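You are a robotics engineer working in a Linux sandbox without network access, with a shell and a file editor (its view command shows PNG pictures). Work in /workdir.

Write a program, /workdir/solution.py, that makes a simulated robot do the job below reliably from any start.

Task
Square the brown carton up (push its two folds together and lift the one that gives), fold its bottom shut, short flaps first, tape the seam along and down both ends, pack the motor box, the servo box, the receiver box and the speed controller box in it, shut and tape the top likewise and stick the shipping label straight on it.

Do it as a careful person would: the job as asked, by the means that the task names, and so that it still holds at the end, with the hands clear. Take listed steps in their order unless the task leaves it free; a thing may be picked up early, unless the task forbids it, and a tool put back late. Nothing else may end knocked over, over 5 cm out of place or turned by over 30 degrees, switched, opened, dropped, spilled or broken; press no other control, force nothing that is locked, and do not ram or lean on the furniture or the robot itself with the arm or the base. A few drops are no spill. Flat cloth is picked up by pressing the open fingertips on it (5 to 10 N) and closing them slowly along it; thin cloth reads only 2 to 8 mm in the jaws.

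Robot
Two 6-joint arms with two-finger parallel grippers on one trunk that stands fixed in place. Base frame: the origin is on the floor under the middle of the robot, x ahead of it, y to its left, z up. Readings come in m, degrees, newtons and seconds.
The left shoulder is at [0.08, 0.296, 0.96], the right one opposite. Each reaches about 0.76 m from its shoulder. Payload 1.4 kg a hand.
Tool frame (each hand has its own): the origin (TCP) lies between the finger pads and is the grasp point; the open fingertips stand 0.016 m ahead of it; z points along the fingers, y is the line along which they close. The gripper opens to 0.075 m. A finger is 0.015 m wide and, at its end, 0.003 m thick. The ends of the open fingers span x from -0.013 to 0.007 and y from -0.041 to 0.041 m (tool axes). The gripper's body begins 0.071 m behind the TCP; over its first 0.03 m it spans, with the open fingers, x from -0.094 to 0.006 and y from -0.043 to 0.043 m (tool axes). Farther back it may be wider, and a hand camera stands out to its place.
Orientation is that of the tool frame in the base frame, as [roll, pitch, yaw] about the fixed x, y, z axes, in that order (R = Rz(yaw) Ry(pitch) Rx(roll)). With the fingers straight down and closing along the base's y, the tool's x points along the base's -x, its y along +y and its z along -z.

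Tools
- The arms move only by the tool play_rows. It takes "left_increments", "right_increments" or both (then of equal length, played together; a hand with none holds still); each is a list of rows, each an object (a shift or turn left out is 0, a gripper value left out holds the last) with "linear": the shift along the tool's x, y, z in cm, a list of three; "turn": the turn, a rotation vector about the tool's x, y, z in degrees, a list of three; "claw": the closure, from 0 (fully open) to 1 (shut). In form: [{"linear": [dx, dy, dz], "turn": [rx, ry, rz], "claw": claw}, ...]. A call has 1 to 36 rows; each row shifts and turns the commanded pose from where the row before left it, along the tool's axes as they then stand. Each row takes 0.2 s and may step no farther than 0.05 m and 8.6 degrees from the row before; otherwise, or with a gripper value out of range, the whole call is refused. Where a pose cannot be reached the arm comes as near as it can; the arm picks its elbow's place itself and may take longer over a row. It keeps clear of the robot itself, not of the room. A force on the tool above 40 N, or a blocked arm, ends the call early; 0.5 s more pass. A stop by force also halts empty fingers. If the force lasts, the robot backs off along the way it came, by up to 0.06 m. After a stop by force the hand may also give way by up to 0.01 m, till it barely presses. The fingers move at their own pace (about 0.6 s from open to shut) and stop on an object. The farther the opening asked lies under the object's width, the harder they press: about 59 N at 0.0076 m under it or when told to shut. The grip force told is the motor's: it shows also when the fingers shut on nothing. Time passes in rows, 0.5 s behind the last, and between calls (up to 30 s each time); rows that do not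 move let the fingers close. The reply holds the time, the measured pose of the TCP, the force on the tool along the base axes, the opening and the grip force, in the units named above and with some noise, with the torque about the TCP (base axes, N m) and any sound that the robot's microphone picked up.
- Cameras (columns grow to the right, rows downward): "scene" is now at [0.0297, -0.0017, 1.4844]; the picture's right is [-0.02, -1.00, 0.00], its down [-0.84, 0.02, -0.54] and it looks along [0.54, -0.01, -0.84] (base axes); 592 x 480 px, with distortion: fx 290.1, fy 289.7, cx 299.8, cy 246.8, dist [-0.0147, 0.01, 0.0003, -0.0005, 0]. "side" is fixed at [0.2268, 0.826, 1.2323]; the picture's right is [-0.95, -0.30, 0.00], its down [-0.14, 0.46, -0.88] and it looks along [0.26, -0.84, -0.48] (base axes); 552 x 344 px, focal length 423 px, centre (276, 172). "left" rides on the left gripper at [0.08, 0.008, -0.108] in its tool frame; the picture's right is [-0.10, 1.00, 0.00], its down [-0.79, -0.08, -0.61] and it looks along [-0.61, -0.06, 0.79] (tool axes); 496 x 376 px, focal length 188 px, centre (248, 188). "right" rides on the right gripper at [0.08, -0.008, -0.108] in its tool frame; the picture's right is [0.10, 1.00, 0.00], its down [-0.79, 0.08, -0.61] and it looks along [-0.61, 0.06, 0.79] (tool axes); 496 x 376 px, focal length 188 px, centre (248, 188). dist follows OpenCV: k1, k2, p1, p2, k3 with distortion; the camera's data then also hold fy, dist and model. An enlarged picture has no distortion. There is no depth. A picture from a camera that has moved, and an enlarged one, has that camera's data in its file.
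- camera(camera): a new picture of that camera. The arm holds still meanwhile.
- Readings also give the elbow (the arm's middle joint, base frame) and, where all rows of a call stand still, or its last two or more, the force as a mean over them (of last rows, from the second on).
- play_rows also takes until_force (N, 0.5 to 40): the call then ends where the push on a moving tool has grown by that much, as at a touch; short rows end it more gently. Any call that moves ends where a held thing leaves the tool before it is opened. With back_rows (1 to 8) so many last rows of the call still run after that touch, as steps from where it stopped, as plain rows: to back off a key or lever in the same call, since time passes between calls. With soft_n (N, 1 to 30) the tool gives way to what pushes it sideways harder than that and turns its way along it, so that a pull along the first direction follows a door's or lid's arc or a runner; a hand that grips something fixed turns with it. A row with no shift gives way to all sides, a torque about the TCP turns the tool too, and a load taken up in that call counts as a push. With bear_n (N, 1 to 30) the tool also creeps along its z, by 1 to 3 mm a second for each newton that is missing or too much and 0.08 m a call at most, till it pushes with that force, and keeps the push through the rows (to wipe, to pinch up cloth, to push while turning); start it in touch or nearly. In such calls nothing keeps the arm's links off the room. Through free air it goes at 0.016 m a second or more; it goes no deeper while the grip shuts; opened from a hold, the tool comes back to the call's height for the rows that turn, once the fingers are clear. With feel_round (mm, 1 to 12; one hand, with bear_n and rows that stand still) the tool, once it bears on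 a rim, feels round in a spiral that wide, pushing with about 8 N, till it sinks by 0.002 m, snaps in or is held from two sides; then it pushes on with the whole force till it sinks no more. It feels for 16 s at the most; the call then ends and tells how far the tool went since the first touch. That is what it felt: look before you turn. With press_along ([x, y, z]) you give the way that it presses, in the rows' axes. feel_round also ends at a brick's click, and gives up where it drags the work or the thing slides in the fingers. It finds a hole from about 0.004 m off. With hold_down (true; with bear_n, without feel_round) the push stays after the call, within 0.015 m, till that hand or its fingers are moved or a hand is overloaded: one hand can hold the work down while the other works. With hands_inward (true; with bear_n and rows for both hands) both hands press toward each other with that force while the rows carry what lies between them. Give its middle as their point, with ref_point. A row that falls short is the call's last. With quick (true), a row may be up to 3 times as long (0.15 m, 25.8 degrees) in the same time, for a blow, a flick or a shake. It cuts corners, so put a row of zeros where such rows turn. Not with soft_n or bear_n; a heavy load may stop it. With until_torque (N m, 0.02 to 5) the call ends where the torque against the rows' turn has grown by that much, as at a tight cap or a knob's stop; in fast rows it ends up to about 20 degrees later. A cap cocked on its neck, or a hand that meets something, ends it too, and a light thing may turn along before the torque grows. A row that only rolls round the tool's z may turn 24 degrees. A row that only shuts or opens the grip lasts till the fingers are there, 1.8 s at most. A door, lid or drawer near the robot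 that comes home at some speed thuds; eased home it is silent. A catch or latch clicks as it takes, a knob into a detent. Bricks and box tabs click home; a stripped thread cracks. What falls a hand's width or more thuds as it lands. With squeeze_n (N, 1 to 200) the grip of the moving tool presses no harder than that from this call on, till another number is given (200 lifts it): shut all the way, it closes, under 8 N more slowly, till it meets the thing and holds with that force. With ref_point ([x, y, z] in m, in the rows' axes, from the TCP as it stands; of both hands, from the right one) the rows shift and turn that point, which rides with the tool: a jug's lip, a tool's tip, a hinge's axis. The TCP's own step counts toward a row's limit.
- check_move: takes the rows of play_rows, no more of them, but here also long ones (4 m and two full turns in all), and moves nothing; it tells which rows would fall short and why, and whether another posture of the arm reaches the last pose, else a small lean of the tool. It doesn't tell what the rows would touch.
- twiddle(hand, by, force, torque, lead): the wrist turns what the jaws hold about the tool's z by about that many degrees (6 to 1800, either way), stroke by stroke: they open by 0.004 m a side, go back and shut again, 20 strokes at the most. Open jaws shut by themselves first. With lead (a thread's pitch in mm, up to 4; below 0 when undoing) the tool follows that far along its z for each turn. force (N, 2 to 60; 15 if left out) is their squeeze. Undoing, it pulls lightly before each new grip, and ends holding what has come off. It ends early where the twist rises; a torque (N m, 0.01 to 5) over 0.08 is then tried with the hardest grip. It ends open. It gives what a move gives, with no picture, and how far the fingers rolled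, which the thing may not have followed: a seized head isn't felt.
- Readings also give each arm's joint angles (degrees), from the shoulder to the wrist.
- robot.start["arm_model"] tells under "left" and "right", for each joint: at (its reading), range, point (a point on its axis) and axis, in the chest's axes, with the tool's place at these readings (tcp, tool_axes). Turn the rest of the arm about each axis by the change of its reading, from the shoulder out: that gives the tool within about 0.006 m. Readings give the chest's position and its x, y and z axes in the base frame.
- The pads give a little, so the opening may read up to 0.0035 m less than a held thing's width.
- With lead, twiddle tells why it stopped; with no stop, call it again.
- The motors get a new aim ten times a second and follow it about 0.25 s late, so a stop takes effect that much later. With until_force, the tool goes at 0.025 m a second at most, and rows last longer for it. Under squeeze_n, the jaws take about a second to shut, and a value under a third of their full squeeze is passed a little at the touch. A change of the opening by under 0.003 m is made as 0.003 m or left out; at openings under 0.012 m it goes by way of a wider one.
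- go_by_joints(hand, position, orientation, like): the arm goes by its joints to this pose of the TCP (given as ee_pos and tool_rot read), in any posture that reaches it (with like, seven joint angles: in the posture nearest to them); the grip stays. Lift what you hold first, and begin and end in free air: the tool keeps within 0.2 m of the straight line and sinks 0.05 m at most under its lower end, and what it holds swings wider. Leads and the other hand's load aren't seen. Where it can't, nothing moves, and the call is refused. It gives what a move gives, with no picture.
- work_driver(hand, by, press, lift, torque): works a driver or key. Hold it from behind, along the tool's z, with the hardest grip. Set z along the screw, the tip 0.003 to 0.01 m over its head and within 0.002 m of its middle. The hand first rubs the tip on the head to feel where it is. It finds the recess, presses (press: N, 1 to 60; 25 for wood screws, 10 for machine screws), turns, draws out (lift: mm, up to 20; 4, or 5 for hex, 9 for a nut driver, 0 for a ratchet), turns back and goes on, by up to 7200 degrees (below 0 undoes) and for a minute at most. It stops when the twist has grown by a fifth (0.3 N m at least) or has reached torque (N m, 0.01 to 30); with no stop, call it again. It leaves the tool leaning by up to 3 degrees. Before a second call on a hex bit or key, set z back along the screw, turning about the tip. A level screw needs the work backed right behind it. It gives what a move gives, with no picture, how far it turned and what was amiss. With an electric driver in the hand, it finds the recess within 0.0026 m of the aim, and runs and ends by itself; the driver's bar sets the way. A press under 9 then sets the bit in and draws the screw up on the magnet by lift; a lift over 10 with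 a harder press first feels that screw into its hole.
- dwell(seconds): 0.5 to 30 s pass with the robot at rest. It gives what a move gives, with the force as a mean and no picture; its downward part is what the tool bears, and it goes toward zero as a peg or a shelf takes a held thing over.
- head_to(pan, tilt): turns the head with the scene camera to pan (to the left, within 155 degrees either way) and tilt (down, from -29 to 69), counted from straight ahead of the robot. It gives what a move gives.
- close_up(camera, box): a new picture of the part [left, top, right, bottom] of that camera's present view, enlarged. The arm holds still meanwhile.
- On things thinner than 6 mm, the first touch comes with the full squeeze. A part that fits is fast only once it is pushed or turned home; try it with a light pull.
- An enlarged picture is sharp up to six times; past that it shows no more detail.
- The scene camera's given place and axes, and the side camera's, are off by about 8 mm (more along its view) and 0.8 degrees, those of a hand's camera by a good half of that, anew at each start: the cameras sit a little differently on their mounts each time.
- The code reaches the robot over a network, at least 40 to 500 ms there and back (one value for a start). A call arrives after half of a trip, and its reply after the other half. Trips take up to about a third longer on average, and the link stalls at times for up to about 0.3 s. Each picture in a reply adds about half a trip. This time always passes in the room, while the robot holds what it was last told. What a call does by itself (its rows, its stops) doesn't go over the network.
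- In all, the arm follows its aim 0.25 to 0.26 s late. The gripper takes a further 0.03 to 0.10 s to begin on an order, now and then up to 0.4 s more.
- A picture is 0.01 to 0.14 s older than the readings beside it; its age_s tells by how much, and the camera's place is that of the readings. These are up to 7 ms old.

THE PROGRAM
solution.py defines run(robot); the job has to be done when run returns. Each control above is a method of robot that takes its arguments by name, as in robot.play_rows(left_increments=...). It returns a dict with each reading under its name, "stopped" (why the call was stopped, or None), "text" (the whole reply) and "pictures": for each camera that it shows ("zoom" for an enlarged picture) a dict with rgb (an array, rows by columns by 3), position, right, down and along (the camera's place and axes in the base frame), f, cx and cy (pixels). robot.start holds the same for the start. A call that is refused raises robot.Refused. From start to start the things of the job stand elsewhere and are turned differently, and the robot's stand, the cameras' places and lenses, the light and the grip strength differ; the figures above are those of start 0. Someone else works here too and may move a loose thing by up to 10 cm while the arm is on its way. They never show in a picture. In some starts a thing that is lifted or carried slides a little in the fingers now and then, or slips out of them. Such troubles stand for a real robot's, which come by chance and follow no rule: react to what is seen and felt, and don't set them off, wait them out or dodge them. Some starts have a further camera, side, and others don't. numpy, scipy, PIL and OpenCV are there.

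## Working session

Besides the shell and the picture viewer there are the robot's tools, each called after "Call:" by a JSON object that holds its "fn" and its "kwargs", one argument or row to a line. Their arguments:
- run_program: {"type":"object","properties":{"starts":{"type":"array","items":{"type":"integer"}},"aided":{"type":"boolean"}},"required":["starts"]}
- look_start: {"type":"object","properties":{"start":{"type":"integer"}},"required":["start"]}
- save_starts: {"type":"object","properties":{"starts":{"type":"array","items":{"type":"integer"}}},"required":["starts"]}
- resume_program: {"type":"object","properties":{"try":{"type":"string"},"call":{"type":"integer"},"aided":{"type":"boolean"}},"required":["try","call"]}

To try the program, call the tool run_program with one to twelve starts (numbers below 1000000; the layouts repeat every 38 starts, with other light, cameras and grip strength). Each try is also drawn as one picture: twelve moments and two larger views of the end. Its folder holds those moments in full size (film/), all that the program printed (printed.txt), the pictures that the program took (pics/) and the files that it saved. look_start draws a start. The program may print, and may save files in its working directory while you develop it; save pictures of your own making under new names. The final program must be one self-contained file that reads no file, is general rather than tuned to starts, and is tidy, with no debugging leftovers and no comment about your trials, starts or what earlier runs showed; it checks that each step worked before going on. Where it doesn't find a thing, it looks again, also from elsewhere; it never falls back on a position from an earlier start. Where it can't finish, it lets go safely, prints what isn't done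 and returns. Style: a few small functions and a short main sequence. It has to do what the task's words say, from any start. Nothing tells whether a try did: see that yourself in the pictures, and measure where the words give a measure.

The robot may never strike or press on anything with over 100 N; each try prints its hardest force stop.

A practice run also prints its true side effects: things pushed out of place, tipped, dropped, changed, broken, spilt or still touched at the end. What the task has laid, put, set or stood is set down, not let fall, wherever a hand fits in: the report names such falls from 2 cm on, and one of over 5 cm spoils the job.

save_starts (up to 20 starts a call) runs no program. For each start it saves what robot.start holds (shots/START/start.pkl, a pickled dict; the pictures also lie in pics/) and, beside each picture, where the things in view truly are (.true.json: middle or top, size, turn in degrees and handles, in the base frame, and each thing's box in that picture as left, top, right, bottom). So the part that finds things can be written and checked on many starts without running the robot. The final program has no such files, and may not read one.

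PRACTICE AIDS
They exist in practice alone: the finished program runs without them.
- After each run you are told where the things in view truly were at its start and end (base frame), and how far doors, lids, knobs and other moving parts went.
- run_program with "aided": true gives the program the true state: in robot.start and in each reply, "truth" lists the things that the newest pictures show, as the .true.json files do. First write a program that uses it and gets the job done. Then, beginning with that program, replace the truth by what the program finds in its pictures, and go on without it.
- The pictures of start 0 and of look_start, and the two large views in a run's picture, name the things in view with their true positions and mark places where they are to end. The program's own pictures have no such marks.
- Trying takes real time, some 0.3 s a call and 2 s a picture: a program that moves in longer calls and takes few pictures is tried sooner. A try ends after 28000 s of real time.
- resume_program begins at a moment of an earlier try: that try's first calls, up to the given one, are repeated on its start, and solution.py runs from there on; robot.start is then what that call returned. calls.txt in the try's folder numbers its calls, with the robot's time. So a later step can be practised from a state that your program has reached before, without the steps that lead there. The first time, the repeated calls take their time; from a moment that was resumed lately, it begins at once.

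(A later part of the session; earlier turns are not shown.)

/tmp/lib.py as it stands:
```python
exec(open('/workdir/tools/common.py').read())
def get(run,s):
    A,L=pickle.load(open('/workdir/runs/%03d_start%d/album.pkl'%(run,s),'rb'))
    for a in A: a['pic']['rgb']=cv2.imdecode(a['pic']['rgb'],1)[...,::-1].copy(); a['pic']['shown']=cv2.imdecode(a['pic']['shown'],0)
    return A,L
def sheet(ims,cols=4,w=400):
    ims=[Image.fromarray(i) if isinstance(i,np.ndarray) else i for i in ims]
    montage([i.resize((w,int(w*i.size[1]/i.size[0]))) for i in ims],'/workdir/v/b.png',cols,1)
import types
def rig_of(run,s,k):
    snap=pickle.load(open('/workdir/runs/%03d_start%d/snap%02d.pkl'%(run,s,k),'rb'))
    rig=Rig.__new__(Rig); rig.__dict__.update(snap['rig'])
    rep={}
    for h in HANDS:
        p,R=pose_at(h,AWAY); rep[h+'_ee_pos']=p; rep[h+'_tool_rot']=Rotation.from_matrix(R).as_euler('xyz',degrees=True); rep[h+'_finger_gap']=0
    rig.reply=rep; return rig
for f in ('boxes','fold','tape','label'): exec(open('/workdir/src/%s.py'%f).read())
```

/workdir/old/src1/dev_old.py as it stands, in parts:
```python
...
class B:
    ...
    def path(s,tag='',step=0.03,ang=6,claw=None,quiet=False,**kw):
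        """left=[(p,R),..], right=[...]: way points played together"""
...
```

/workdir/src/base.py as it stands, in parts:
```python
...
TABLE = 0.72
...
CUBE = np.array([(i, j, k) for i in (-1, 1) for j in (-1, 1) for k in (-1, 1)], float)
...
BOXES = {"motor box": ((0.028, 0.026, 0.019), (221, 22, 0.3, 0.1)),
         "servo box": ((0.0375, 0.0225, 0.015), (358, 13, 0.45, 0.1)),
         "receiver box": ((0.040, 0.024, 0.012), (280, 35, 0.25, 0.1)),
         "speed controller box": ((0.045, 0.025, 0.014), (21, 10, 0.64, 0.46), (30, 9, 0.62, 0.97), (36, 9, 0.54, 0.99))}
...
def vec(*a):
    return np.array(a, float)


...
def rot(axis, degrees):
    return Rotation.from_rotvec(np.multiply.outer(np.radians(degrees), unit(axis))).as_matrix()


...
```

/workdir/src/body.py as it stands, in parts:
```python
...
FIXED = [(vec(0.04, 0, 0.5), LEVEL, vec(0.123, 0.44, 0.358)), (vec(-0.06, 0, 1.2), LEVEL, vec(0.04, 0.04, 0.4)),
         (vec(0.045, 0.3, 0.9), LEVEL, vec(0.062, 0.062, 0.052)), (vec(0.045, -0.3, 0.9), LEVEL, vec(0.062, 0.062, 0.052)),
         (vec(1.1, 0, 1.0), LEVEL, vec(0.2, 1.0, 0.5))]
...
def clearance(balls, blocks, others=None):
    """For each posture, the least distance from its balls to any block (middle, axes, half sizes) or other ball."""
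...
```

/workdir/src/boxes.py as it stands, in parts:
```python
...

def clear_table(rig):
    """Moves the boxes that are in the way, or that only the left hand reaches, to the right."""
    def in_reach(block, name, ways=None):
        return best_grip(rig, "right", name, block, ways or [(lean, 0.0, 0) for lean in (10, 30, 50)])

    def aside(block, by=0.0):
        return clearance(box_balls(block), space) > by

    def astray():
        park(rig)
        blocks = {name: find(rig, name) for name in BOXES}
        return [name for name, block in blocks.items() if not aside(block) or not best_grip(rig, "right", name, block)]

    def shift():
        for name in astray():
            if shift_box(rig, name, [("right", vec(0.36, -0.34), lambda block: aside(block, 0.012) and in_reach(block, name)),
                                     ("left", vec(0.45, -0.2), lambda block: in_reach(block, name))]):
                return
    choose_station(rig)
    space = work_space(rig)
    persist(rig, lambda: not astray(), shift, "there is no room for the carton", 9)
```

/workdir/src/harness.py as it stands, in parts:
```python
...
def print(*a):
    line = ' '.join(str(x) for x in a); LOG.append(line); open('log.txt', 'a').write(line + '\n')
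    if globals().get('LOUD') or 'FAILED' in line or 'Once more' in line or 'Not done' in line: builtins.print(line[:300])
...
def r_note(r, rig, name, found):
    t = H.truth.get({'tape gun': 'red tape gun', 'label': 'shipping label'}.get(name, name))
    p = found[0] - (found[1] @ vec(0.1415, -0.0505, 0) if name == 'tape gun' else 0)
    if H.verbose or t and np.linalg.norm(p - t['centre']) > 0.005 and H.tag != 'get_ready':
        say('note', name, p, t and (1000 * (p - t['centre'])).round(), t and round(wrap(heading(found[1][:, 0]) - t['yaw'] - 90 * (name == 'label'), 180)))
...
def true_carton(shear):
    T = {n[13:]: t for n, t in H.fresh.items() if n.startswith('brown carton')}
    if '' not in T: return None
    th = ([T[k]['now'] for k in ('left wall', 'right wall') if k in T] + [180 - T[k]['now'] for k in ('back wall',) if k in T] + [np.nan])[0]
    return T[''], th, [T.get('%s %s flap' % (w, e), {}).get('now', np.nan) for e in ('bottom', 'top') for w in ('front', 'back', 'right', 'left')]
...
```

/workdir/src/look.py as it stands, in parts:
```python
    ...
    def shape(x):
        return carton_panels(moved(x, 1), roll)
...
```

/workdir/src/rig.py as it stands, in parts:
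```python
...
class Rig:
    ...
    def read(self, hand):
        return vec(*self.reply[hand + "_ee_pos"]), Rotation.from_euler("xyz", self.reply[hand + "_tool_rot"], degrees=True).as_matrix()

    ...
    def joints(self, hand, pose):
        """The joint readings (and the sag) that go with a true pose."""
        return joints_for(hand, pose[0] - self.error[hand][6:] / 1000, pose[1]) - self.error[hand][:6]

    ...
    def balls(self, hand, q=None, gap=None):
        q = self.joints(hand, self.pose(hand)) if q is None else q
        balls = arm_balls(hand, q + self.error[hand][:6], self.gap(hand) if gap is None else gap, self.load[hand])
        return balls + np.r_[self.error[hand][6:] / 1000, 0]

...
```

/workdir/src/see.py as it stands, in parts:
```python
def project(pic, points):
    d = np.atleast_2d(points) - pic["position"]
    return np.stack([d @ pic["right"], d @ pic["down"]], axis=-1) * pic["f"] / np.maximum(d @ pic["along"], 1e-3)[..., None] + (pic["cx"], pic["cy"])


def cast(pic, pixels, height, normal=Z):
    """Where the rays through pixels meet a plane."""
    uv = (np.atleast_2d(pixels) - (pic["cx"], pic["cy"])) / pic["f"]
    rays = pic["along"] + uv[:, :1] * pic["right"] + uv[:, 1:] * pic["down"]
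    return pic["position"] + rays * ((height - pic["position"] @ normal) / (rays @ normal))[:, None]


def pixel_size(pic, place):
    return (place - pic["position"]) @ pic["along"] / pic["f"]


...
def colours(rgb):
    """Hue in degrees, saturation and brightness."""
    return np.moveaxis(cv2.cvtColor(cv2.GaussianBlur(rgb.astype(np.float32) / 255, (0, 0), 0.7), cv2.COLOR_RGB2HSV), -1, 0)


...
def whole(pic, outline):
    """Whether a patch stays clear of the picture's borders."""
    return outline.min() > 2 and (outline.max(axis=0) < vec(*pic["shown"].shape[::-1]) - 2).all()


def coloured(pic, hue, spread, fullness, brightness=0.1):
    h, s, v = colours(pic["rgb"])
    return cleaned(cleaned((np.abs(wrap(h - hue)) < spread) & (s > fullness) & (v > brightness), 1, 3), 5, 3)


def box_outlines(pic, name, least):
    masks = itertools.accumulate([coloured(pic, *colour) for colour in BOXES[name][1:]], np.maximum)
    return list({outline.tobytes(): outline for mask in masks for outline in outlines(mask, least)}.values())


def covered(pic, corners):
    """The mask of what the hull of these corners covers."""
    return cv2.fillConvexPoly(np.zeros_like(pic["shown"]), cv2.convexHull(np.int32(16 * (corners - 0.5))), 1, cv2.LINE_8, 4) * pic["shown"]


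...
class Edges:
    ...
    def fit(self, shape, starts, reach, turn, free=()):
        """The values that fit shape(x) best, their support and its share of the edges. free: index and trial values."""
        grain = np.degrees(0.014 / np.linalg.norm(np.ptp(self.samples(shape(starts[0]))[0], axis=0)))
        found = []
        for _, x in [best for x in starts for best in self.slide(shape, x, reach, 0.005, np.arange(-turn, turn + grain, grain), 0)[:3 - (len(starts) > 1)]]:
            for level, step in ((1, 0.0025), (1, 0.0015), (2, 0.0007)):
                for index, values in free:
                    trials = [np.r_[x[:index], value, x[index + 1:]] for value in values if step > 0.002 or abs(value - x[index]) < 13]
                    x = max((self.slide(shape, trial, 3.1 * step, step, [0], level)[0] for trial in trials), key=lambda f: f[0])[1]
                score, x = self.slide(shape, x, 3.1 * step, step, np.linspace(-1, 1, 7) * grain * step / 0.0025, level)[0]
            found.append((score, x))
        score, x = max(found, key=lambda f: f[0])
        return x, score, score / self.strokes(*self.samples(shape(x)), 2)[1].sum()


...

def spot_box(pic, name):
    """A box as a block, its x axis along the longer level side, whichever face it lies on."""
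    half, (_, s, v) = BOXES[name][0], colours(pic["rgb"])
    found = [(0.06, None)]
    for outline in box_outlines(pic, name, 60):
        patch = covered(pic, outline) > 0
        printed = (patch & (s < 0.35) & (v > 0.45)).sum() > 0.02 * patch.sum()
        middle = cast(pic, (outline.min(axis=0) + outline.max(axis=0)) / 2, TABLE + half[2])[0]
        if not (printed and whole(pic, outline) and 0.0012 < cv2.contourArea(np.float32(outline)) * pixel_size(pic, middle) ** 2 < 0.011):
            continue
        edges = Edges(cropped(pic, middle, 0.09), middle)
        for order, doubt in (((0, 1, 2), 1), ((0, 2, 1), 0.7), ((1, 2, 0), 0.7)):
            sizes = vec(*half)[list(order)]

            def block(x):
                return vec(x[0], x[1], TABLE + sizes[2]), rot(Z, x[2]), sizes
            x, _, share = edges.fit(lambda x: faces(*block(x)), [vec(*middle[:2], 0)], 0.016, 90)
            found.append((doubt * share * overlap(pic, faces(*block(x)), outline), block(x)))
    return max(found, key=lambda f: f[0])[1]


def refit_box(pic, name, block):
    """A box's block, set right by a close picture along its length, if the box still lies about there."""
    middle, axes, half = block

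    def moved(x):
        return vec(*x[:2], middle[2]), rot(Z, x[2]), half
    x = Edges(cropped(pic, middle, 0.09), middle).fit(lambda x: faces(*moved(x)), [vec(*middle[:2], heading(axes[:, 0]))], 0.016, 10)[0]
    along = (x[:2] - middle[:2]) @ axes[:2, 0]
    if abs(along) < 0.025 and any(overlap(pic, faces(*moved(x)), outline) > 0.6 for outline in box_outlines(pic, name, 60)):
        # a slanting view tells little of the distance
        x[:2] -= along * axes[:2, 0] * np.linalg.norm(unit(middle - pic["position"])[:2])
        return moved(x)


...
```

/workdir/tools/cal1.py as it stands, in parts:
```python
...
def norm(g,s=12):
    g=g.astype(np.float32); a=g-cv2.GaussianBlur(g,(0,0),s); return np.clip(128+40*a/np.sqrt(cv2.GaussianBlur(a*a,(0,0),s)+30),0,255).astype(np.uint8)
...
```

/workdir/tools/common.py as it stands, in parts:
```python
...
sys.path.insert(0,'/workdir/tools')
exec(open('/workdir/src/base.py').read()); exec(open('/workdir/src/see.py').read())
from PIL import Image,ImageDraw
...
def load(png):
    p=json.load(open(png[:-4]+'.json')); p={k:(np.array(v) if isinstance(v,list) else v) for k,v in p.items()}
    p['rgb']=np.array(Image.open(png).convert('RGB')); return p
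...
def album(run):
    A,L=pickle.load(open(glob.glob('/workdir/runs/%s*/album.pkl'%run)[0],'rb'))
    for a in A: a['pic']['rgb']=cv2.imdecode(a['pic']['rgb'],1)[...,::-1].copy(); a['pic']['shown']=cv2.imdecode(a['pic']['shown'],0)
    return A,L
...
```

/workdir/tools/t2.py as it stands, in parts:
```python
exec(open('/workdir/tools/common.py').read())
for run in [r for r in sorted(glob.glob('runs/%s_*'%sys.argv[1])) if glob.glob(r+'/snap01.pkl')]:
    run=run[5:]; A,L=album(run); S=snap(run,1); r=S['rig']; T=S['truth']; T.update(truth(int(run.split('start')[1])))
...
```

View /workdir/v/b.png

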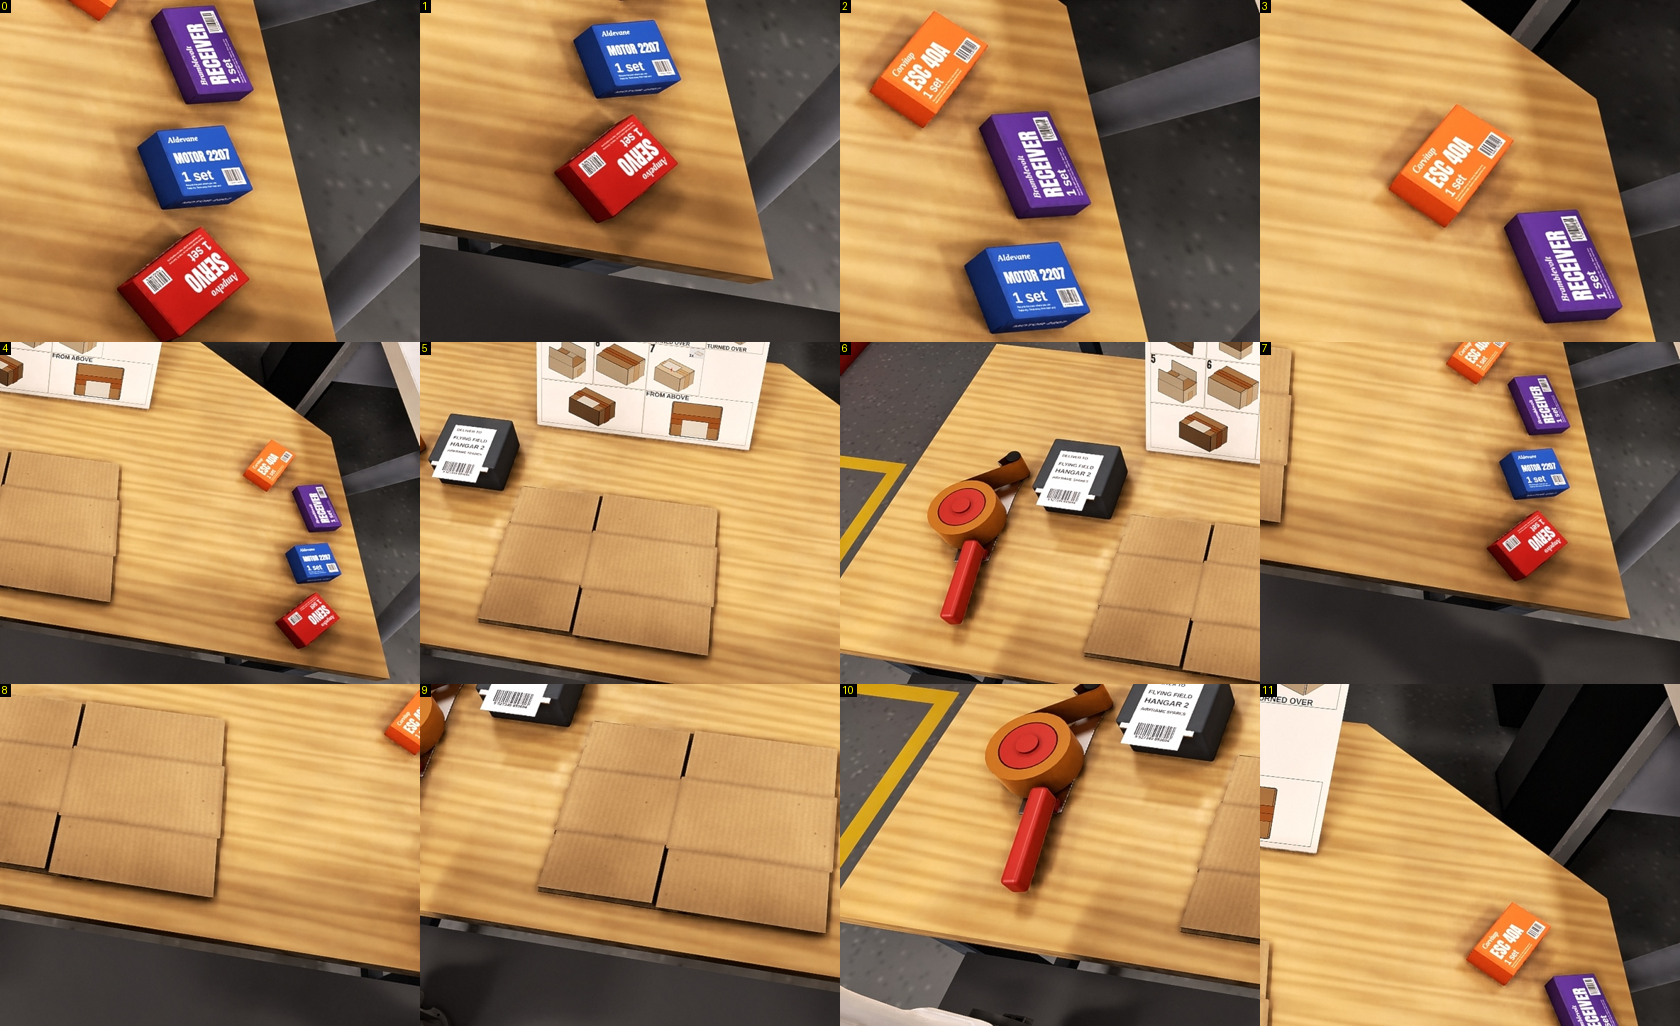

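```bash
cd /workdir; cat > /tmp/v43.py <<'E'
import os; exec(open('/tmp/lib.py').read())
A,L=get(133,43)
name='speed controller box'
ims=[]
for a in A:
  if a['call'] in (225,226,233,235,236):
    pic=a['pic']; im=pic['rgb'].copy()
    for m in itertools.accumulate([coloured(pic,*c) for c in BOXES[name][1:]],np.maximum):
        pass
    m0=coloured(pic,*BOXES[name][1])
    im[m>0]=(im[m>0]*0.5+(0,0,120)).astype(np.uint8); im[m0>0]=(im[m0>0]*0.5+(0,120,0)).astype(np.uint8)
    ims.append(im)
    h,s,v=colours(pic['rgb'])
    u=project(pic,vec(0.541,-0.344,0.748))[0].astype(int)
    if a['call']==225:
        for nm,(x,y) in dict(top=(225,255),top2=(275,175),side=(205,290),shadow=(175,220),shadow2=(300,310),wood=(100,300)).items(): print(nm,h[y,x],s[y,x],v[y,x])
        for o in box_outlines(pic,name,60):
            mid=cast(pic,(o.min(0)+o.max(0))/2,TABLE+0.014)[0]; patch=covered(pic,o)>0
            print(mid,whole(pic,o),cv2.contourArea(np.float32(o))*pixel_size(pic,mid)**2,(patch&(s<0.35)&(v>0.45)).sum()/patch.sum())
sheet(ims,3,560)
E
python3 /tmp/v43.py
```

```text
top 23.339388 0.81839913 0.9978413
top2 24.637691 0.8183922 0.9919013
side 27.295097 0.70827436 0.5938733
shadow 29.0803 0.61728376 0.7495516
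shadow2 28.309172 0.6353248 0.70107377
wood 37.43589 0.49512726 0.92667794
[ 0.5208 -0.3859  0.734 ] True 0.01403477932294558 0.1053413741115658
[ 0.5563 -0.4384  0.734 ] True 0.0006819115470183254 0.0
[ 0.4486 -0.3829  0.734 ] True 0.0005673609673505238 0.0
[ 0.6196 -0.438   0.734 ] True 0.0005367786859008699 0.0
[ 0.5995 -0.4403  0.734 ] True 0.0004590882809925045 0.0
```

View /workdir/v/b.png

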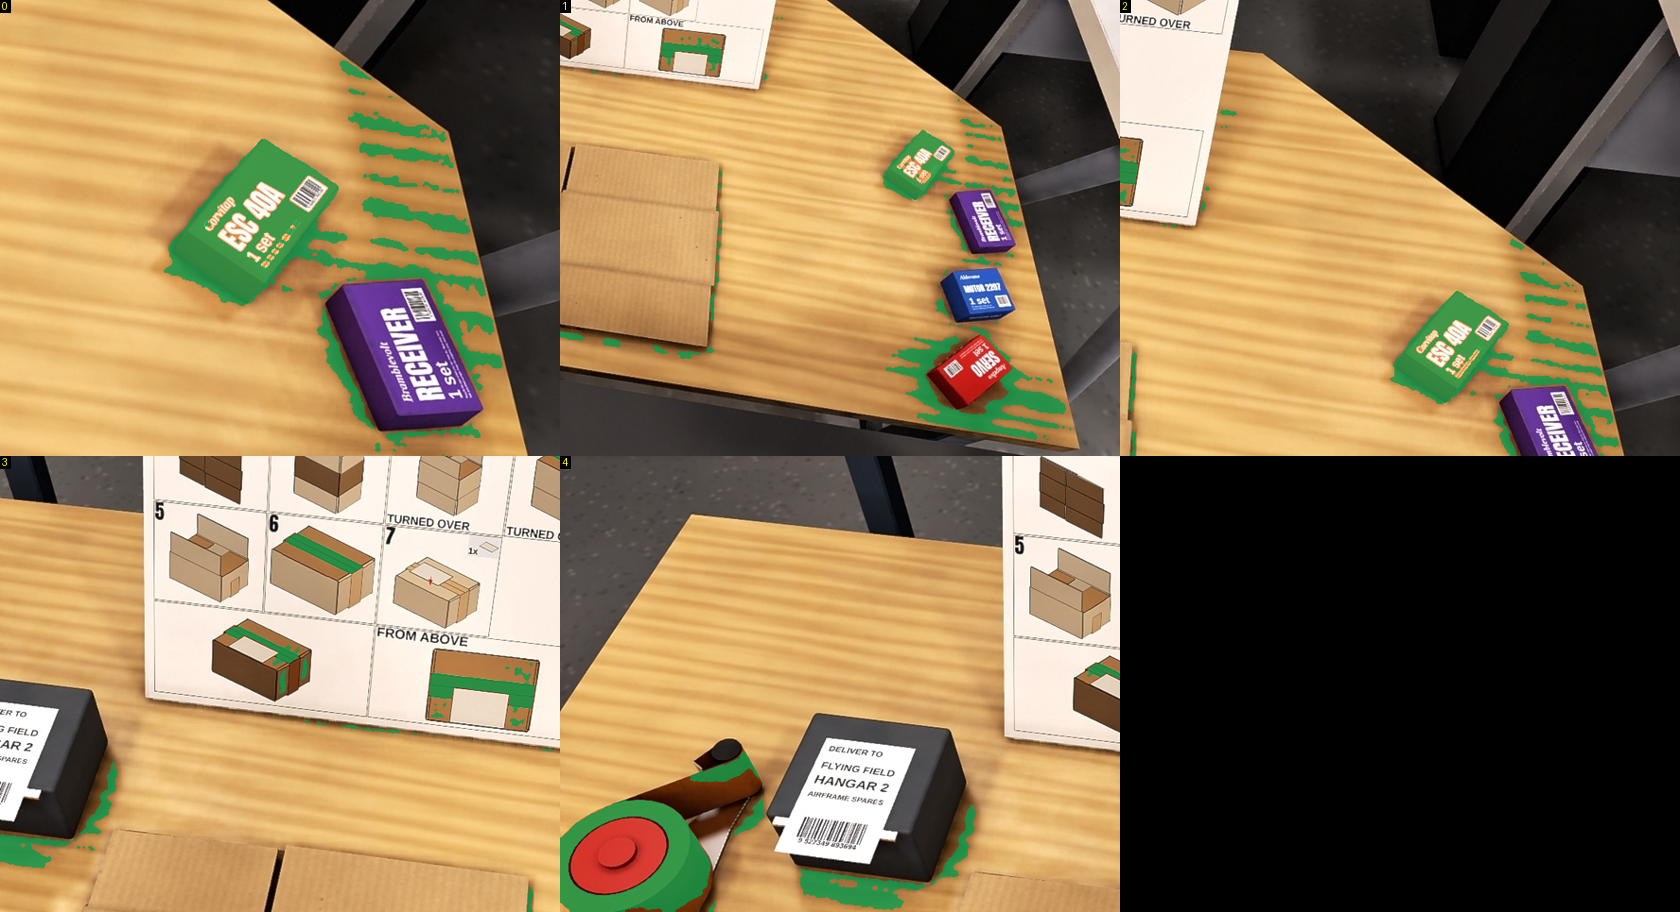

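```bash
cd /workdir; cat > /tmp/esc.py <<'E'
import os,sys; exec(open('/tmp/lib.py').read())
import glob,re
name='speed controller box'
BOXES[name]=(BOXES[name][0],(19,8,0.74,0.46))+BOXES[name][1:]
src=open('/workdir/src/see.py').read()
f=src[src.index('def spot_box'):src.index('def refit_box')].replace('[(0.06, None)]','[(0.0, None)]').replace('key=lambda f: f[0])[1]','key=lambda f: f[0])')
exec(f)
seen=set(); k=0
for d in sorted(glob.glob('/workdir/runs/*_start*'))[::-1]:
    m=re.search(r'(\d+)_start(\d+)',d); run,s=int(m[1]),int(m[2])
    if run<110 or s in seen or not os.path.exists(d+'/album.pkl') or not os.path.exists(d+'/snap01.pkl'): continue
    seen.add(s); k+=1
    if k%2!=int(sys.argv[1]): continue
    A,L=get(run,s); out=[]
    G=[a for a in A if a['tag']=='get_ready' and a['camera']=='scene'][-4:-1]
    C=[a for a in A if a['tag'] in('clear_table','pack') and a['camera']=='scene' and name in a['truth'] and np.linalg.norm(project(a['pic'],vec(*a['truth'][name]['centre']))[0]-(296,241))<40]
    for a in G+C[-2:]:
        sc,b=spot_box(a['pic'],name); t=a['truth'].get(name)
        if b is None: out.append('-'); continue
        e=np.linalg.norm(b[0]-t['centre']) if t else 9
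        out.append('%.2f%s'%(sc,'' if e<0.012 else ' FALSE'))
    # in-carton views
    P=[]
    for a in A:
        if a['tag']=='pack' and a['camera']=='right' and a['pic']['f']>200 and len(P)<9:
            pic=a['pic']; t=a['truth'].get('brown carton')
            if not t: continue
            floor=vec(0.38,0,TABLE+0.02); c=cast(pic,(248,188),floor[2])[0]
            if np.linalg.norm(c-floor)>0.07: continue
            inside=covered(pic,project(pic,c+CUBE*(0.073,0.103,0.015)))
            P.append('/'.join('%.0f'%((coloured(pic,*col)&inside).sum()*pixel_size(pic,floor)**2*1e4) for col in BOXES[name][1:3]))
    print(s,out,P[:3],flush=True)
E
(timeout 560 python3 /tmp/esc.py 0 > /tmp/f0.out &  timeout 560 python3 /tmp/esc.py 1 > /tmp/f1.out; wait); cat /tmp/f0.out /tmp/f1.out
```

```text
74 ['0.14', '0.04 FALSE', '-', '0.03 FALSE', '0.04 FALSE'] ['0/0', '16/32', '17/31']
69 ['0.13', '0.18', '-', '0.25', '0.25'] ['0/0', '10/23', '9/23']
55 ['0.22', '0.03 FALSE', '-', '0.19', '0.20'] ['0/0', '24/29', '26/30']
43 ['0.18', '0.04 FALSE', '-', '0.24', '0.24'] []
39 ['0.15', '0.05 FALSE', '-', '0.23', '0.21'] []
27 ['0.14', '0.18', '-', '0.15', '0.28'] ['0/0', '12/22', '12/20']
34 ['0.19', '0.20', '-', '0.25', '0.19'] ['0/0', '24/29', '27/29']
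30 ['0.19', '0.18', '-', '0.12', '0.13'] ['0/0', '22/25', '22/26']
28 ['0.26', '0.28', '-', '0.17', '0.18'] ['0/0', '24/28', '26/29']
25 ['0.23', '0.21', '-', '0.18', '0.19'] ['21/24', '20/23', '18/21']
23 ['0.24', '0.04 FALSE', '-', '0.29', '0.20'] ['19/24', '20/24', '21/24']
4 ['0.23', '0.21', '-', '0.27', '0.27'] ['0/0', '18/21', '19/22']
21 ['0.18', '0.18', '-', '0.22', '0.21'] ['0/0', '25/27', '26/28']
18 ['0.17', '0.04 FALSE', '-', '0.20', '0.20'] ['25/30', '24/38', '22/28']
16 ['0.13', '0.16', '0.03 FALSE', '0.18'] ['0/0', '21/26', '17/26']
15 ['0.22', '0.19', '-', '0.18', '0.20'] ['0/0', '21/24', '22/25']
12 ['0.22', '0.22', '-', '0.23', '0.25'] []
10 ['0.20', '0.22', '-', '0.17', '0.17'] ['0/0', '20/23', '21/24']
6 ['0.24', '0.23', '-', '0.19', '0.24'] ['0/0', '18/26', '20/28']
14 ['0.15', '0.19', '0.03 FALSE', '0.15', '0.14'] ['0/0', '15/21', '15/23']
75 ['0.19', '0.18', '-', '0.20', '0.18'] []
70 ['0.18', '0.18', '-', '0.27', '0.22'] ['0/0', '18/28', '24/29']
57 ['0.22', '0.04 FALSE', '-', '0.23', '0.24'] ['0/0', '18/22', '20/23']
50 ['0.23', '0.22', '-', '0.26', '0.26'] []
41 ['0.20', '0.03 FALSE', '-', '0.28', '0.27'] ['0/0', '19/25', '17/26']
33 ['0.22', '0.07 FALSE', '-', '0.22', '0.20'] ['0/0', '25/29', '26/30']
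35 ['0.21', '0.25', '-', '0.25', '0.18'] ['0/0', '0/0', '20/24']
31 ['0.13', '0.11', '0.03 FALSE', '0.12', '0.12'] ['0/0', '25/28', '25/29']
29 ['-', '0.18', '0.17', '0.32', '0.29'] ['0/0', '23/26', '25/28']
26 ['0.21', '0.24', '-', '0.28', '0.28'] ['0/0', '17/22', '17/22']
24 ['0.15', '0.20', '-', '0.21', '0.22'] ['0/0', '12/24', '13/25']
8 ['0.22', '0.22', '-', '0.20', '0.20'] ['0/0', '0/0', '0/0']
22 ['0.15', '0.22', '-', '0.19', '0.18'] ['0/0', '19/27', '20/28']
20 ['0.21', '0.03 FALSE', '-', '0.25', '0.26'] ['0/0', '22/26', '23/27']
17 ['0.14', '0.04 FALSE', '-', '0.16', '0.16'] []
9 ['0.15', '0.16', '-', '0.25', '0.08'] ['0/0', '0/0', '23/27']
13 ['0.23', '0.03 FALSE', '-', '0.23', '0.24'] ['0/0', '22/25', '23/26']
11 ['0.18', '0.20', '0.03 FALSE', '0.18', '0.19'] ['0/0', '22/27', '22/25']
7 ['0.21', '0.05 FALSE', '-', '0.20', '0.19'] ['0/0', '22/26', '22/26']
2 ['0.18', '0.02 FALSE', '-', '0.18', '0.18'] ['0/0', '13/22', '14/22']
0 ['0.24', '0.04 FALSE', '0.03 FALSE', '0.24', '0.24'] ['0/0', '21/24', '22/28']
```

```bash
cd /workdir; cat > /tmp/v75.py <<'E'
import os; exec(open('/tmp/lib.py').read())
A,L=get(133,75)
ims=[]
for a in A:
  if 'line' in a and a['call']>300:
    im=a['pic']['rgb'].copy()
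    for u in project(a['pic'],np.array(a['line'])): cv2.circle(im,tuple(np.int32(u)),3,(0,255,0),1)
    ims.append(im); print(a['call'],a['camera'])
sheet(ims[:9],3,560)
E
python3 /tmp/v75.py; grep -v "roller" runs/133_start75/log.txt | sed -n '/== 8/,$p' | cut -c1-170 | head -50
```

```text
352 scene
355 left
359 scene
420 scene
423 left
427 scene
491 scene
494 left
498 scene
536 scene
540 left
546 scene
568 scene
572 left
== 8 fold_long_flaps done: call 294, clock 785, cpu 18
   #295 carton r90 428 81 38 90 |  s0.14 err 1 1 1 0 ?
   #298 carton r90 428 81 38 90 |  s0.15 err 1 1 1 0 ?
   #300 carton r90 428 81 38 90 | 51 54 s0.14 err 1 1 1 0 ?
   #301 carton r90 428 81 38 90 |  s0.14 err 1 1 1 0 ?
   #304 handle 0 4 0 ('err', '5 -2 0', 0.5)
   #310 gun in hand 64 -19 10
   #314 gun in hand 64 -20 10
   #314 carton r90 433 71 37 90 |  s0.08 err 0 0 1 1 0 flaps 90 89 90 90 ? ? ? 1
   #319 tape_seam heard: rip
   #320 tape_seam heard: rip
   #323 tape_seam heard: rip
   #324 tape_seam heard: rip
   #326 tape_seam heard: rip, rip
   #327 tape_seam heard: rip, rip
   #328 gun in hand 70 -24 1
   #328 carton r90 431 73 37 90 |  s0.10 err 1 1 1 1 0 flaps 90 90 90 90 ? 2 ? ?
   #331 tape_seam heard: rip
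   #332 tape_seam heard: rip
   #337 tape_seam heard: rip
   #338 tape_seam heard: rip
   #340 tape_seam heard: snap
   #349 note tape gun [0.3256 0.486  0.749 ] [-157.  372. -311.] 76
   #351 carton r90 440 78 37 90 |  s0.11 err 1 1 1 0 ?
   #355 bare 3 of 3
   #358 carton r90 440 78 36 90 |  s0.11 err 1 0 1 -1 ?
   #360 carton r90 440 78 37 90 |  s0.11 err 1 1 1 0 ?
   #369 carton r90 423 78 36 90 |  s0.09 err 1 0 1 -1 ?
   #372 handle 0 4 0 ('err', '4 -2 0', 0.1)
   #378 gun in hand 63 -19 8
   #382 gun in hand 63 -20 7
   #382 carton r90 423 78 36 90 |  s0.08 err 1 0 1 -1 0 flaps 90 90 90 90 ? ? ? 1
   #387 tape_seam heard: rip
   #388 tape_seam heard: rip
   #389 tape_seam heard: rip
   #392 tape_seam heard: rip
   #394 tape_seam heard: rip, rip
   #395 tape_seam heard: rip, rip
   #396 gun in hand 69 -23 0
   #396 carton r90 426 82 36 90 |  s0.08 err 1 0 1 0 0 flaps 90 90 90 90 ? 2 ? ?
   #399 tape_seam heard: rip
   #400 tape_seam heard: rip
   #405 tape_seam heard: rip
   #408 tape_seam heard: snap
   #417 note tape gun [0.3256 0.486  0.749 ] [-151.  363. -311.] 76
   #419 carton r90 436 86 36 90 |  s0.10 err 1 1 1 0 ?
   #423 bare 3 of 3
   #426 carton r90 436 86 36 90 |  s0.10 err 1 1 1 0 ?
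   #428 carton r90 436 86 36 90 |  s0.10 err 1 1 1 0 ?
   #438 carton r90 422 78 37 90 |  s0.10 err 1 1 1 0 ?
```

View /workdir/v/b.png

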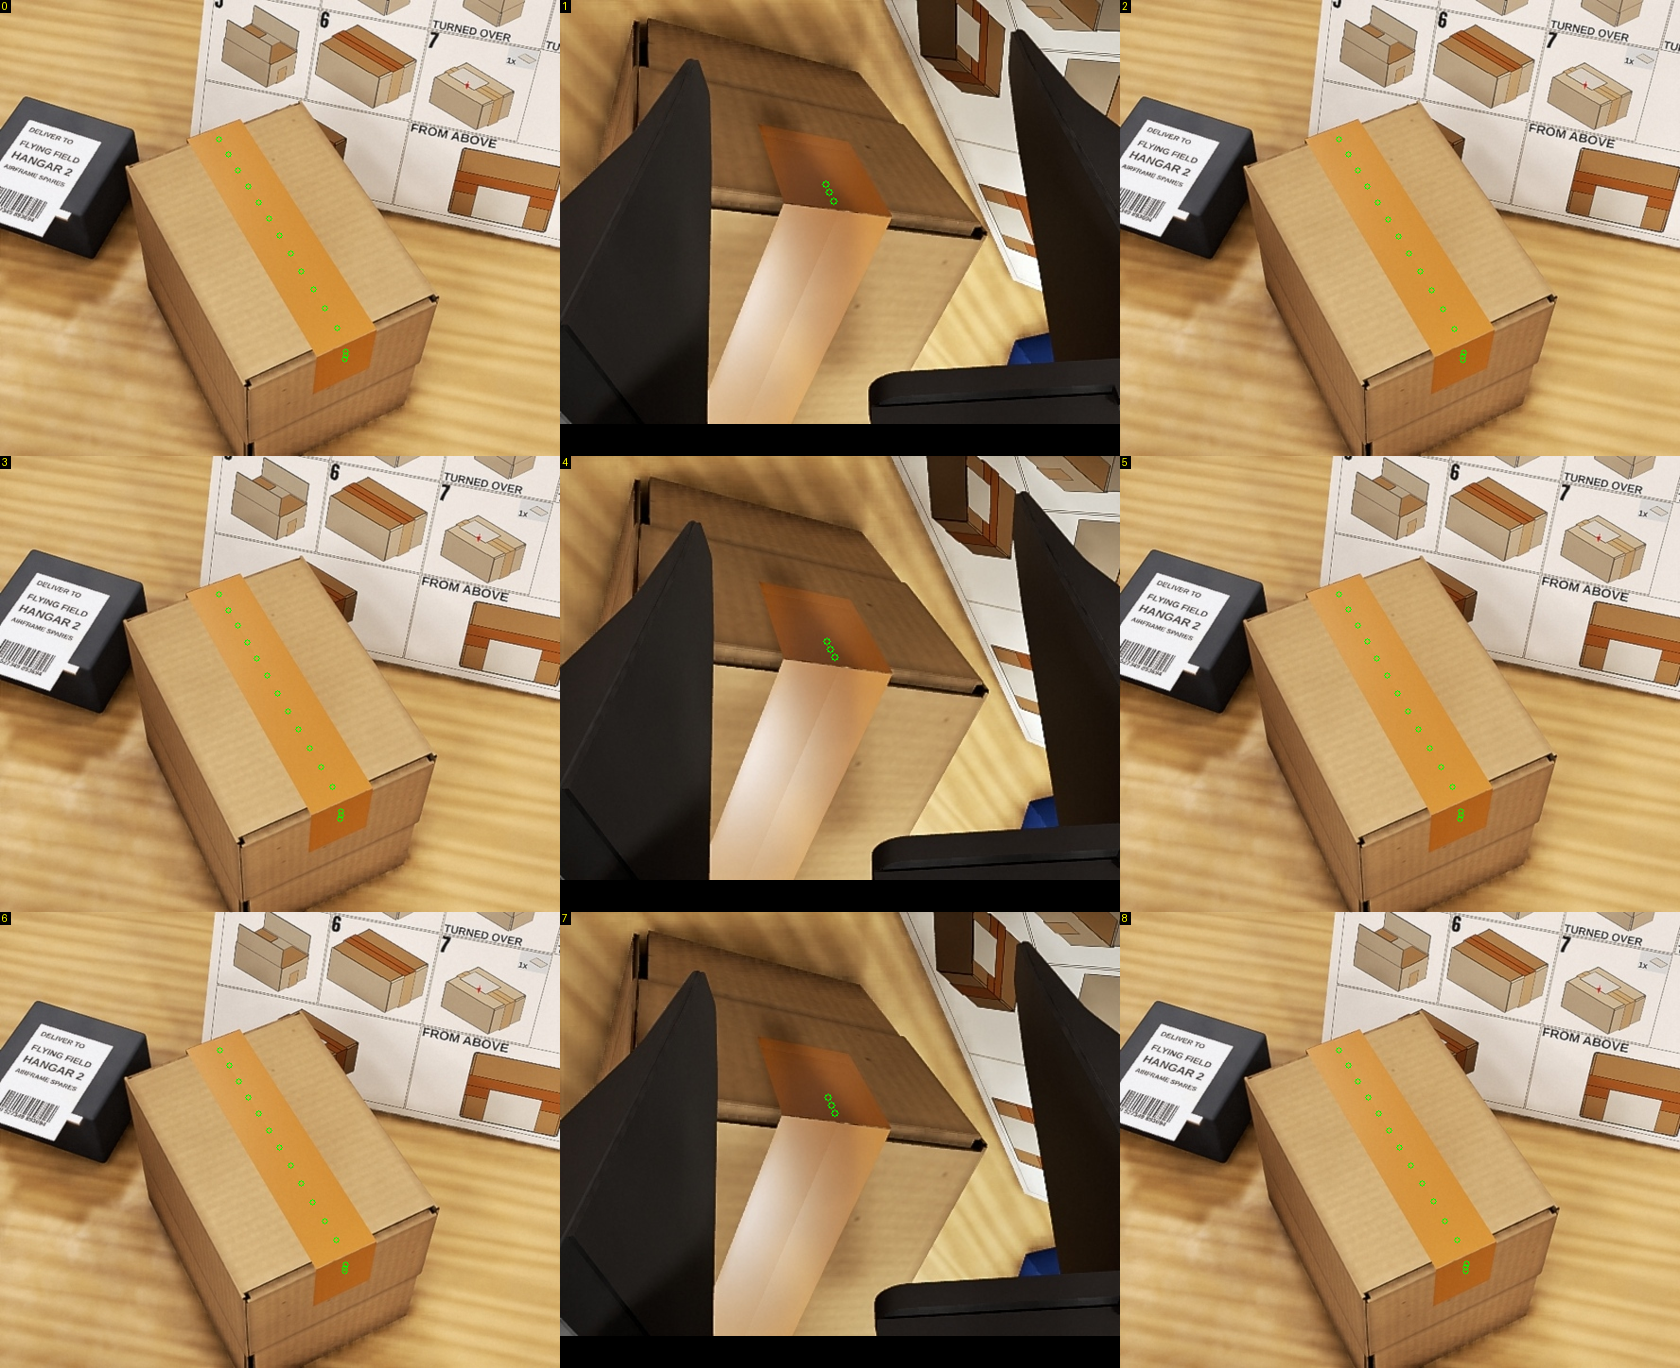

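```bash
cd /workdir; cat > /tmp/tapechk.py <<'E'
import os,sys; exec(open('/tmp/lib.py').read())
import glob,re
data=[]
for d in sorted(glob.glob('/workdir/runs/*_start*'))[::-1]:
    m=re.search(r'(\d+)_start(\d+)',d); run,s=int(m[1]),int(m[2])
    if run<110 or not os.path.exists(d+'/album.pkl'): continue
    A,L=pickle.load(open(d+'/album.pkl','rb'))
    yaw=None
    for a in A:
        if 'fit' in a: yaw=a['fit'][2]
        if 'line' in a and yaw is not None:
            pic=a['pic']; pic['rgb']=cv2.imdecode(pic['rgb'],1)[...,::-1].copy(); pic['shown']=cv2.imdecode(pic['shown'],0)
            n=np.cross(rot(Z,yaw)@X,Z); C=colours(pic['rgb'])
            def col(line,aside):
                u,v=np.clip(project(pic,line+np.multiply.outer((-aside,aside),n)[:,None]).astype(int),0,np.array(pic['shown'].shape[::-1])-1).T
                return C[:,v,u]
            line=np.array(a['line']); 
            deep=line[-3:]-0.058*Z
            data.append((run,s,a['call'],a['camera'],col(line,0.005),col(line,0.04),col(deep,0.005),col(deep,0.04)))
pickle.dump(data,open('/workdir/v/tapechk.pkl','wb'))
E
python3 /tmp/tapechk.py; cat > /tmp/tapechk2.py <<'E'
import pickle,numpy as np
np.set_printoptions(precision=2,suppress=True,linewidth=200)
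D=pickle.load(open('/workdir/v/tapechk.pkl','rb'))
def m(on,off):
    old=(1,2)@np.maximum(on[1:].min(2)-off[1:].max(2),0)
    dh=off[0].min(1)-on[0].max(1)
    return old,dh
far=[(r,s,c,*m(on,off),*m(don,doff)) for r,s,c,cam,on,off,don,doff in D if cam=='left']
print(len(far))
for f in sorted(far,key=lambda f:np.median(f[3]))[:14]: print(*f)
print('dh taped far pct',np.percentile([np.median(f[4]) for f in far],[0,2,5,10,50,90]))
print('deep (bare) old',np.percentile([np.median(f[5]) for f in far],[50,90,95,100]),'dh',np.percentile([np.median(f[6]) for f in far],[50,90,95,100]))
sc=[(r,s,c,*m(on,off)) for r,s,c,cam,on,off,don,doff in D if cam!='left']
bare=[f for f in sc if (f[3]<0.11).sum()>11]; tap=[f for f in sc if (f[3]<0.11).sum()<=1]
print(len(bare),len(tap))
print('bare dh seam',np.percentile(np.concatenate([f[4][:12] for f in bare]),[50,90,99,100]),'tail',np.percentile(np.concatenate([f[4][12:] for f in bare]),[50,90,99,100]),'old tail',np.percentile(np.concatenate([f[3][12:] for f in bare]),[50,90,99,100]))
print('taped dh seam',np.percentile(np.concatenate([f[4][:12] for f in tap]),[0,1,10,50]),'tail',np.percentile(np.concatenate([f[4][12:] for f in tap]),[0,1,10,50]),'old',np.percentile(np.concatenate([f[3] for f in tap]),[0,1,10,50]))
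for f in sc:
    if 1<(f[3]<0.11).sum()<=11: print(f[0],f[1],f[2],''.join('#' if x>0.11 else '.' for x in f[3]),''.join('#' if x>0.11 else '.' for x in f[3]+0.025*np.maximum(f[4],0)))
E
python3 /tmp/tapechk2.py
```

```text
76
133 75 423 [0.1  0.06 0.07] [3.08 3.21 4.42] [0.07 0.   0.01] [ 1.06  0.81 -0.05]
133 75 540 [0.09 0.07 0.05] [4.26 4.84 4.21] [0.08 0.03 0.03] [ 0.73  0.66 -0.06]
133 75 494 [0.08 0.07 0.06] [4.94 4.41 5.48] [0.06 0.   0.01] [1.84 0.71 0.08]
133 75 572 [0.12 0.09 0.07] [5.74 4.33 4.6 ] [0.09 0.04 0.03] [0.57 1.12 0.07]
133 75 355 [0.11 0.09 0.06] [3.87 3.46 5.11] [0.05 0.   0.03] [ 1.6   0.26 -0.26]
126 18 366 [0.11 0.18 0.16] [3.04 2.88 3.91] [0.12 0.   0.  ] [ 0.21 -0.96 -0.62]
120 15 320 [0.19 0.15 0.17] [2.76 4.35 2.9 ] [0.02 0.   0.  ] [-1.21 -1.57  0.64]
129 23 380 [0.   0.17 0.17] [3.38 3.54 3.39] [0.22 0.04 0.01] [ 0.73  0.05 -0.33]
120 13 324 [0.17 0.16 0.18] [3.69 3.13 3.42] [0.08 0.   0.06] [ 0.82 -0.42 -2.47]
120 11 413 [0.2  0.2  0.23] [2.54 3.45 1.89] [0.   0.01 0.  ] [-0.52 -0.34 -0.86]
129 34 399 [0.26 0.22 0.  ] [ 2.64  1.65 -1.41] [0.   0.   0.01] [-1.14 -0.08 -0.66]
133 55 338 [0.24 0.2  0.22] [1.88 2.7  1.92] [0.01 0.   0.  ] [-0.37  0.08  0.62]
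110 6 348 [0.23 0.23 0.23] [4.78 5.28 5.15] [0.   0.01 0.  ] [-0.18  0.55  0.97]
133 33 714 [0.32 0.24 0.24] [4.26 2.51 3.74] [0.22 0.28 0.36] [-0.9  -0.19 -1.3 ]
dh taped far pct [0.69 1.03 1.24 1.72 3.03 4.52]
deep (bare) old [0.04 0.28 0.31 0.41] dh [0.5  2.39 2.83 4.27]
159 80
bare dh seam [-2.65  0.01  2.89  5.23] tail [-0.85  0.01  0.63  1.44] old tail [0.   0.01 0.04 0.41]
taped dh seam [-3.83 -1.84  0.58  2.17] tail [-1.91 -1.1  -0.02  1.46] old [0.11 0.18 0.24 0.31]
133 33 351 #...........### #...........###
133 33 354 #...........### #...........###
133 27 355 #...........### ##..........###
133 27 358 #...........### ##..........###
129 31 372 ##.......###### ##.......######
129 31 374 ##.......###### ##.......######
129 30 605 ###..........## ###..........##
129 30 607 ###..........## ###..........##
129 27 329 .##..........## .##..........##
129 27 331 .##..........## .##..........##
129 27 691 ####.######.... ####.#######...
129 27 693 ####.######.... ####.#######...
129 27 737 ###..........## ###..........##
129 27 739 ###..........## ###..........##
129 27 775 ###..........## ###..........##
129 24 655 ###.........### ###.........###
129 24 658 ###..........## ###..........##
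126 16 679 ##..########### ##..###########
126 16 681 ##..########### ##..###########
110 14 393 ##......####### ##......#######
110 14 395 ##......####### ##......#######
```

```bash
cd /workdir; grep -v roller runs/133_start55/log.txt | sed -n '/== 12/,$p' | cut -c1-220 | head -24; grep -v roller runs/133_start39/log.txt | sed -n '/== 4/,$p' | cut -c1-400; grep -h "robot's body\|would meet" runs/1[2-3]*/log.txt | cut -c1-200 | sort | uniq -c | head -20; cat > /tmp/b55.py <<'E'
import os; exec(open('/tmp/lib.py').read())
A,L=get(133,55)
rig=rig_of(133,55,12)
for c,tag,m in L['moves']:
    if tag=='pack' and 'right' in m and m['right'][0][0][1]<-0.3 and m['right'][0][0][2]<0.76:
        aim,pose=m['right'][:2]
        for P in (aim,pose):
            q=rig.joints('right',P); B=rig.balls('right',q,0.065)[0]
            cl=[[clearance(b[None],[f]) for f in FIXED] for b in B]; cl=np.array(cl); i,j=np.unravel_index(cl.argmin(),cl.shape)
            print(c,P[0].round(3),q.round(),'least %.4f'%cl.min(),'ball',i,B[i].round(3),'block',j)
E
python3 /tmp/b55.py | head
```

```text
== 12 spread_long_flaps done: call 394, clock 1054, cpu 8
   #401 carton r270 383 -6 91 90 | -57 -57 s0.15 err 0 2 0 -1 ?
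   #428 carton r270 382 -5 92 92 | -63 -54 s0.14 err -1 2 0 0 ?
   #436 pack right hand out of reach, approached as far as the arm can: row 3 (row 3: the arm would meet the robot's body; short by 0.004 m and
Once more, since a hand was stopped.
   #443 carton r270 382 -5 92 92 | -60 -54 s0.15 err -1 1 0 0 ?
   #451 pack right hand out of reach, approached as far as the arm can: row 3 (row 3: the arm would meet the robot's body; short by 0.006 m and
Once more, since a hand was stopped.
   #459 carton r270 382 -5 92 92 | -60 -57 s0.14 err -1 1 0 0 ?
   #467 pack right hand out of reach, approached as far as the arm can: row 3 (row 3: the arm would meet the robot's body; short by 0.01 m and 
Once more, since a hand was stopped.
   #474 carton r270 382 -5 92 92 | -60 -54 s0.14 err -1 1 0 0 ?
   #482 pack right hand out of reach, approached as far as the arm can: row 3 (row 3: the arm would meet the robot's body; short by 0.008 m and
Once more, since a hand was stopped.
FAILED in pack call 486 File "solution.py", line 2098, in run | File "solution.py", line 1889, in pack | File "solution.py", line 996, in persist | raise Trouble(what) | <run_path>.Trouble: the servo box does not get int
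== 4 square_up done: call 231, clock 418, cpu 7
   #232 carton r0 444 64 94 87 |  s0.14 err -1 0 0 -1 ?
Once more, since the left hand cannot reach [0.53 0.08 1.  ].
FAILED in stand_up call 239 File "solution.py", line 2081, in move | File "solution.py", line 677, in move | File "solution.py", line 661, in order | raise Trouble("the %s hand cannot reach %s" % (hand, pose[0].round(2))) | <run_path>.Trouble: the left hand cannot reach [0.54 0.05 1.  ]
      1    #436 pack right hand out of reach, approached as far as the arm can: row 3 (row 3: the arm would meet the robot's body; short by 0.004 m and
      1    #451 pack right hand out of reach, approached as far as the arm can: row 3 (row 3: the arm would meet the robot's body; short by 0.006 m and
      1    #467 pack right hand out of reach, approached as far as the arm can: row 3 (row 3: the arm would meet the robot's body; short by 0.01 m and 
      1    #482 pack right hand out of reach, approached as far as the arm can: row 3 (row 3: the arm would meet the robot's body; short by 0.008 m and
      1    #625 label_carton left hand out of reach, approached as far as the arm can: row 7 (row 7: the arm would meet the other arm; short by 0.028 m and 4.0
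409 [ 0.374 -0.456  0.748] [-27.  34. 117.  17.  84. -31.] least 0.0840 ball 28 [ 0.265 -0.462  0.846  0.02 ] block 0
409 [ 0.376 -0.458  0.75 ] [-27.  34. 117.  18.  84. -31.] least 0.0861 ball 28 [ 0.267 -0.463  0.848  0.02 ] block 0
410 [ 0.374 -0.456  0.748] [-27.  34. 117.  17.  84. -31.] least 0.0840 ball 28 [ 0.265 -0.462  0.846  0.02 ] block 0
410 [ 0.377 -0.458  0.749] [-27.  34. 116.  18.  84. -31.] least 0.0868 ball 28 [ 0.267 -0.463  0.848  0.02 ] block 0
436 [ 0.274 -0.324  0.75 ] [ -8.  13. 153.   3.  96.  30.] least 0.0078 ball 28 [ 0.191 -0.25   0.846  0.02 ] block 0
436 [ 0.276 -0.326  0.763] [ -9.  10. 151.   7.  96.  29.] least 0.0103 ball 28 [ 0.193 -0.253  0.86   0.02 ] block 0
451 [ 0.274 -0.33   0.75 ] [-10.  13. 153.   2.  95.  26.] least 0.0041 ball 28 [ 0.187 -0.261  0.847  0.02 ] block 0
451 [ 0.277 -0.33   0.767] [ -9.   8. 151.   8.  96.  27.] least 0.0075 ball 28 [ 0.19  -0.259  0.863  0.02 ] block 0
467 [ 0.269 -0.33   0.75 ] [-10.  12. 153.   2.  95.  25.] least -0.0009 ball 28 [ 0.182 -0.262  0.848  0.02 ] block 0
467 [ 0.273 -0.33   0.769] [-10.   8. 152.   9.  95.  25.] least 0.0041 ball 28 [ 0.186 -0.261  0.866  0.02 ] block 0
```

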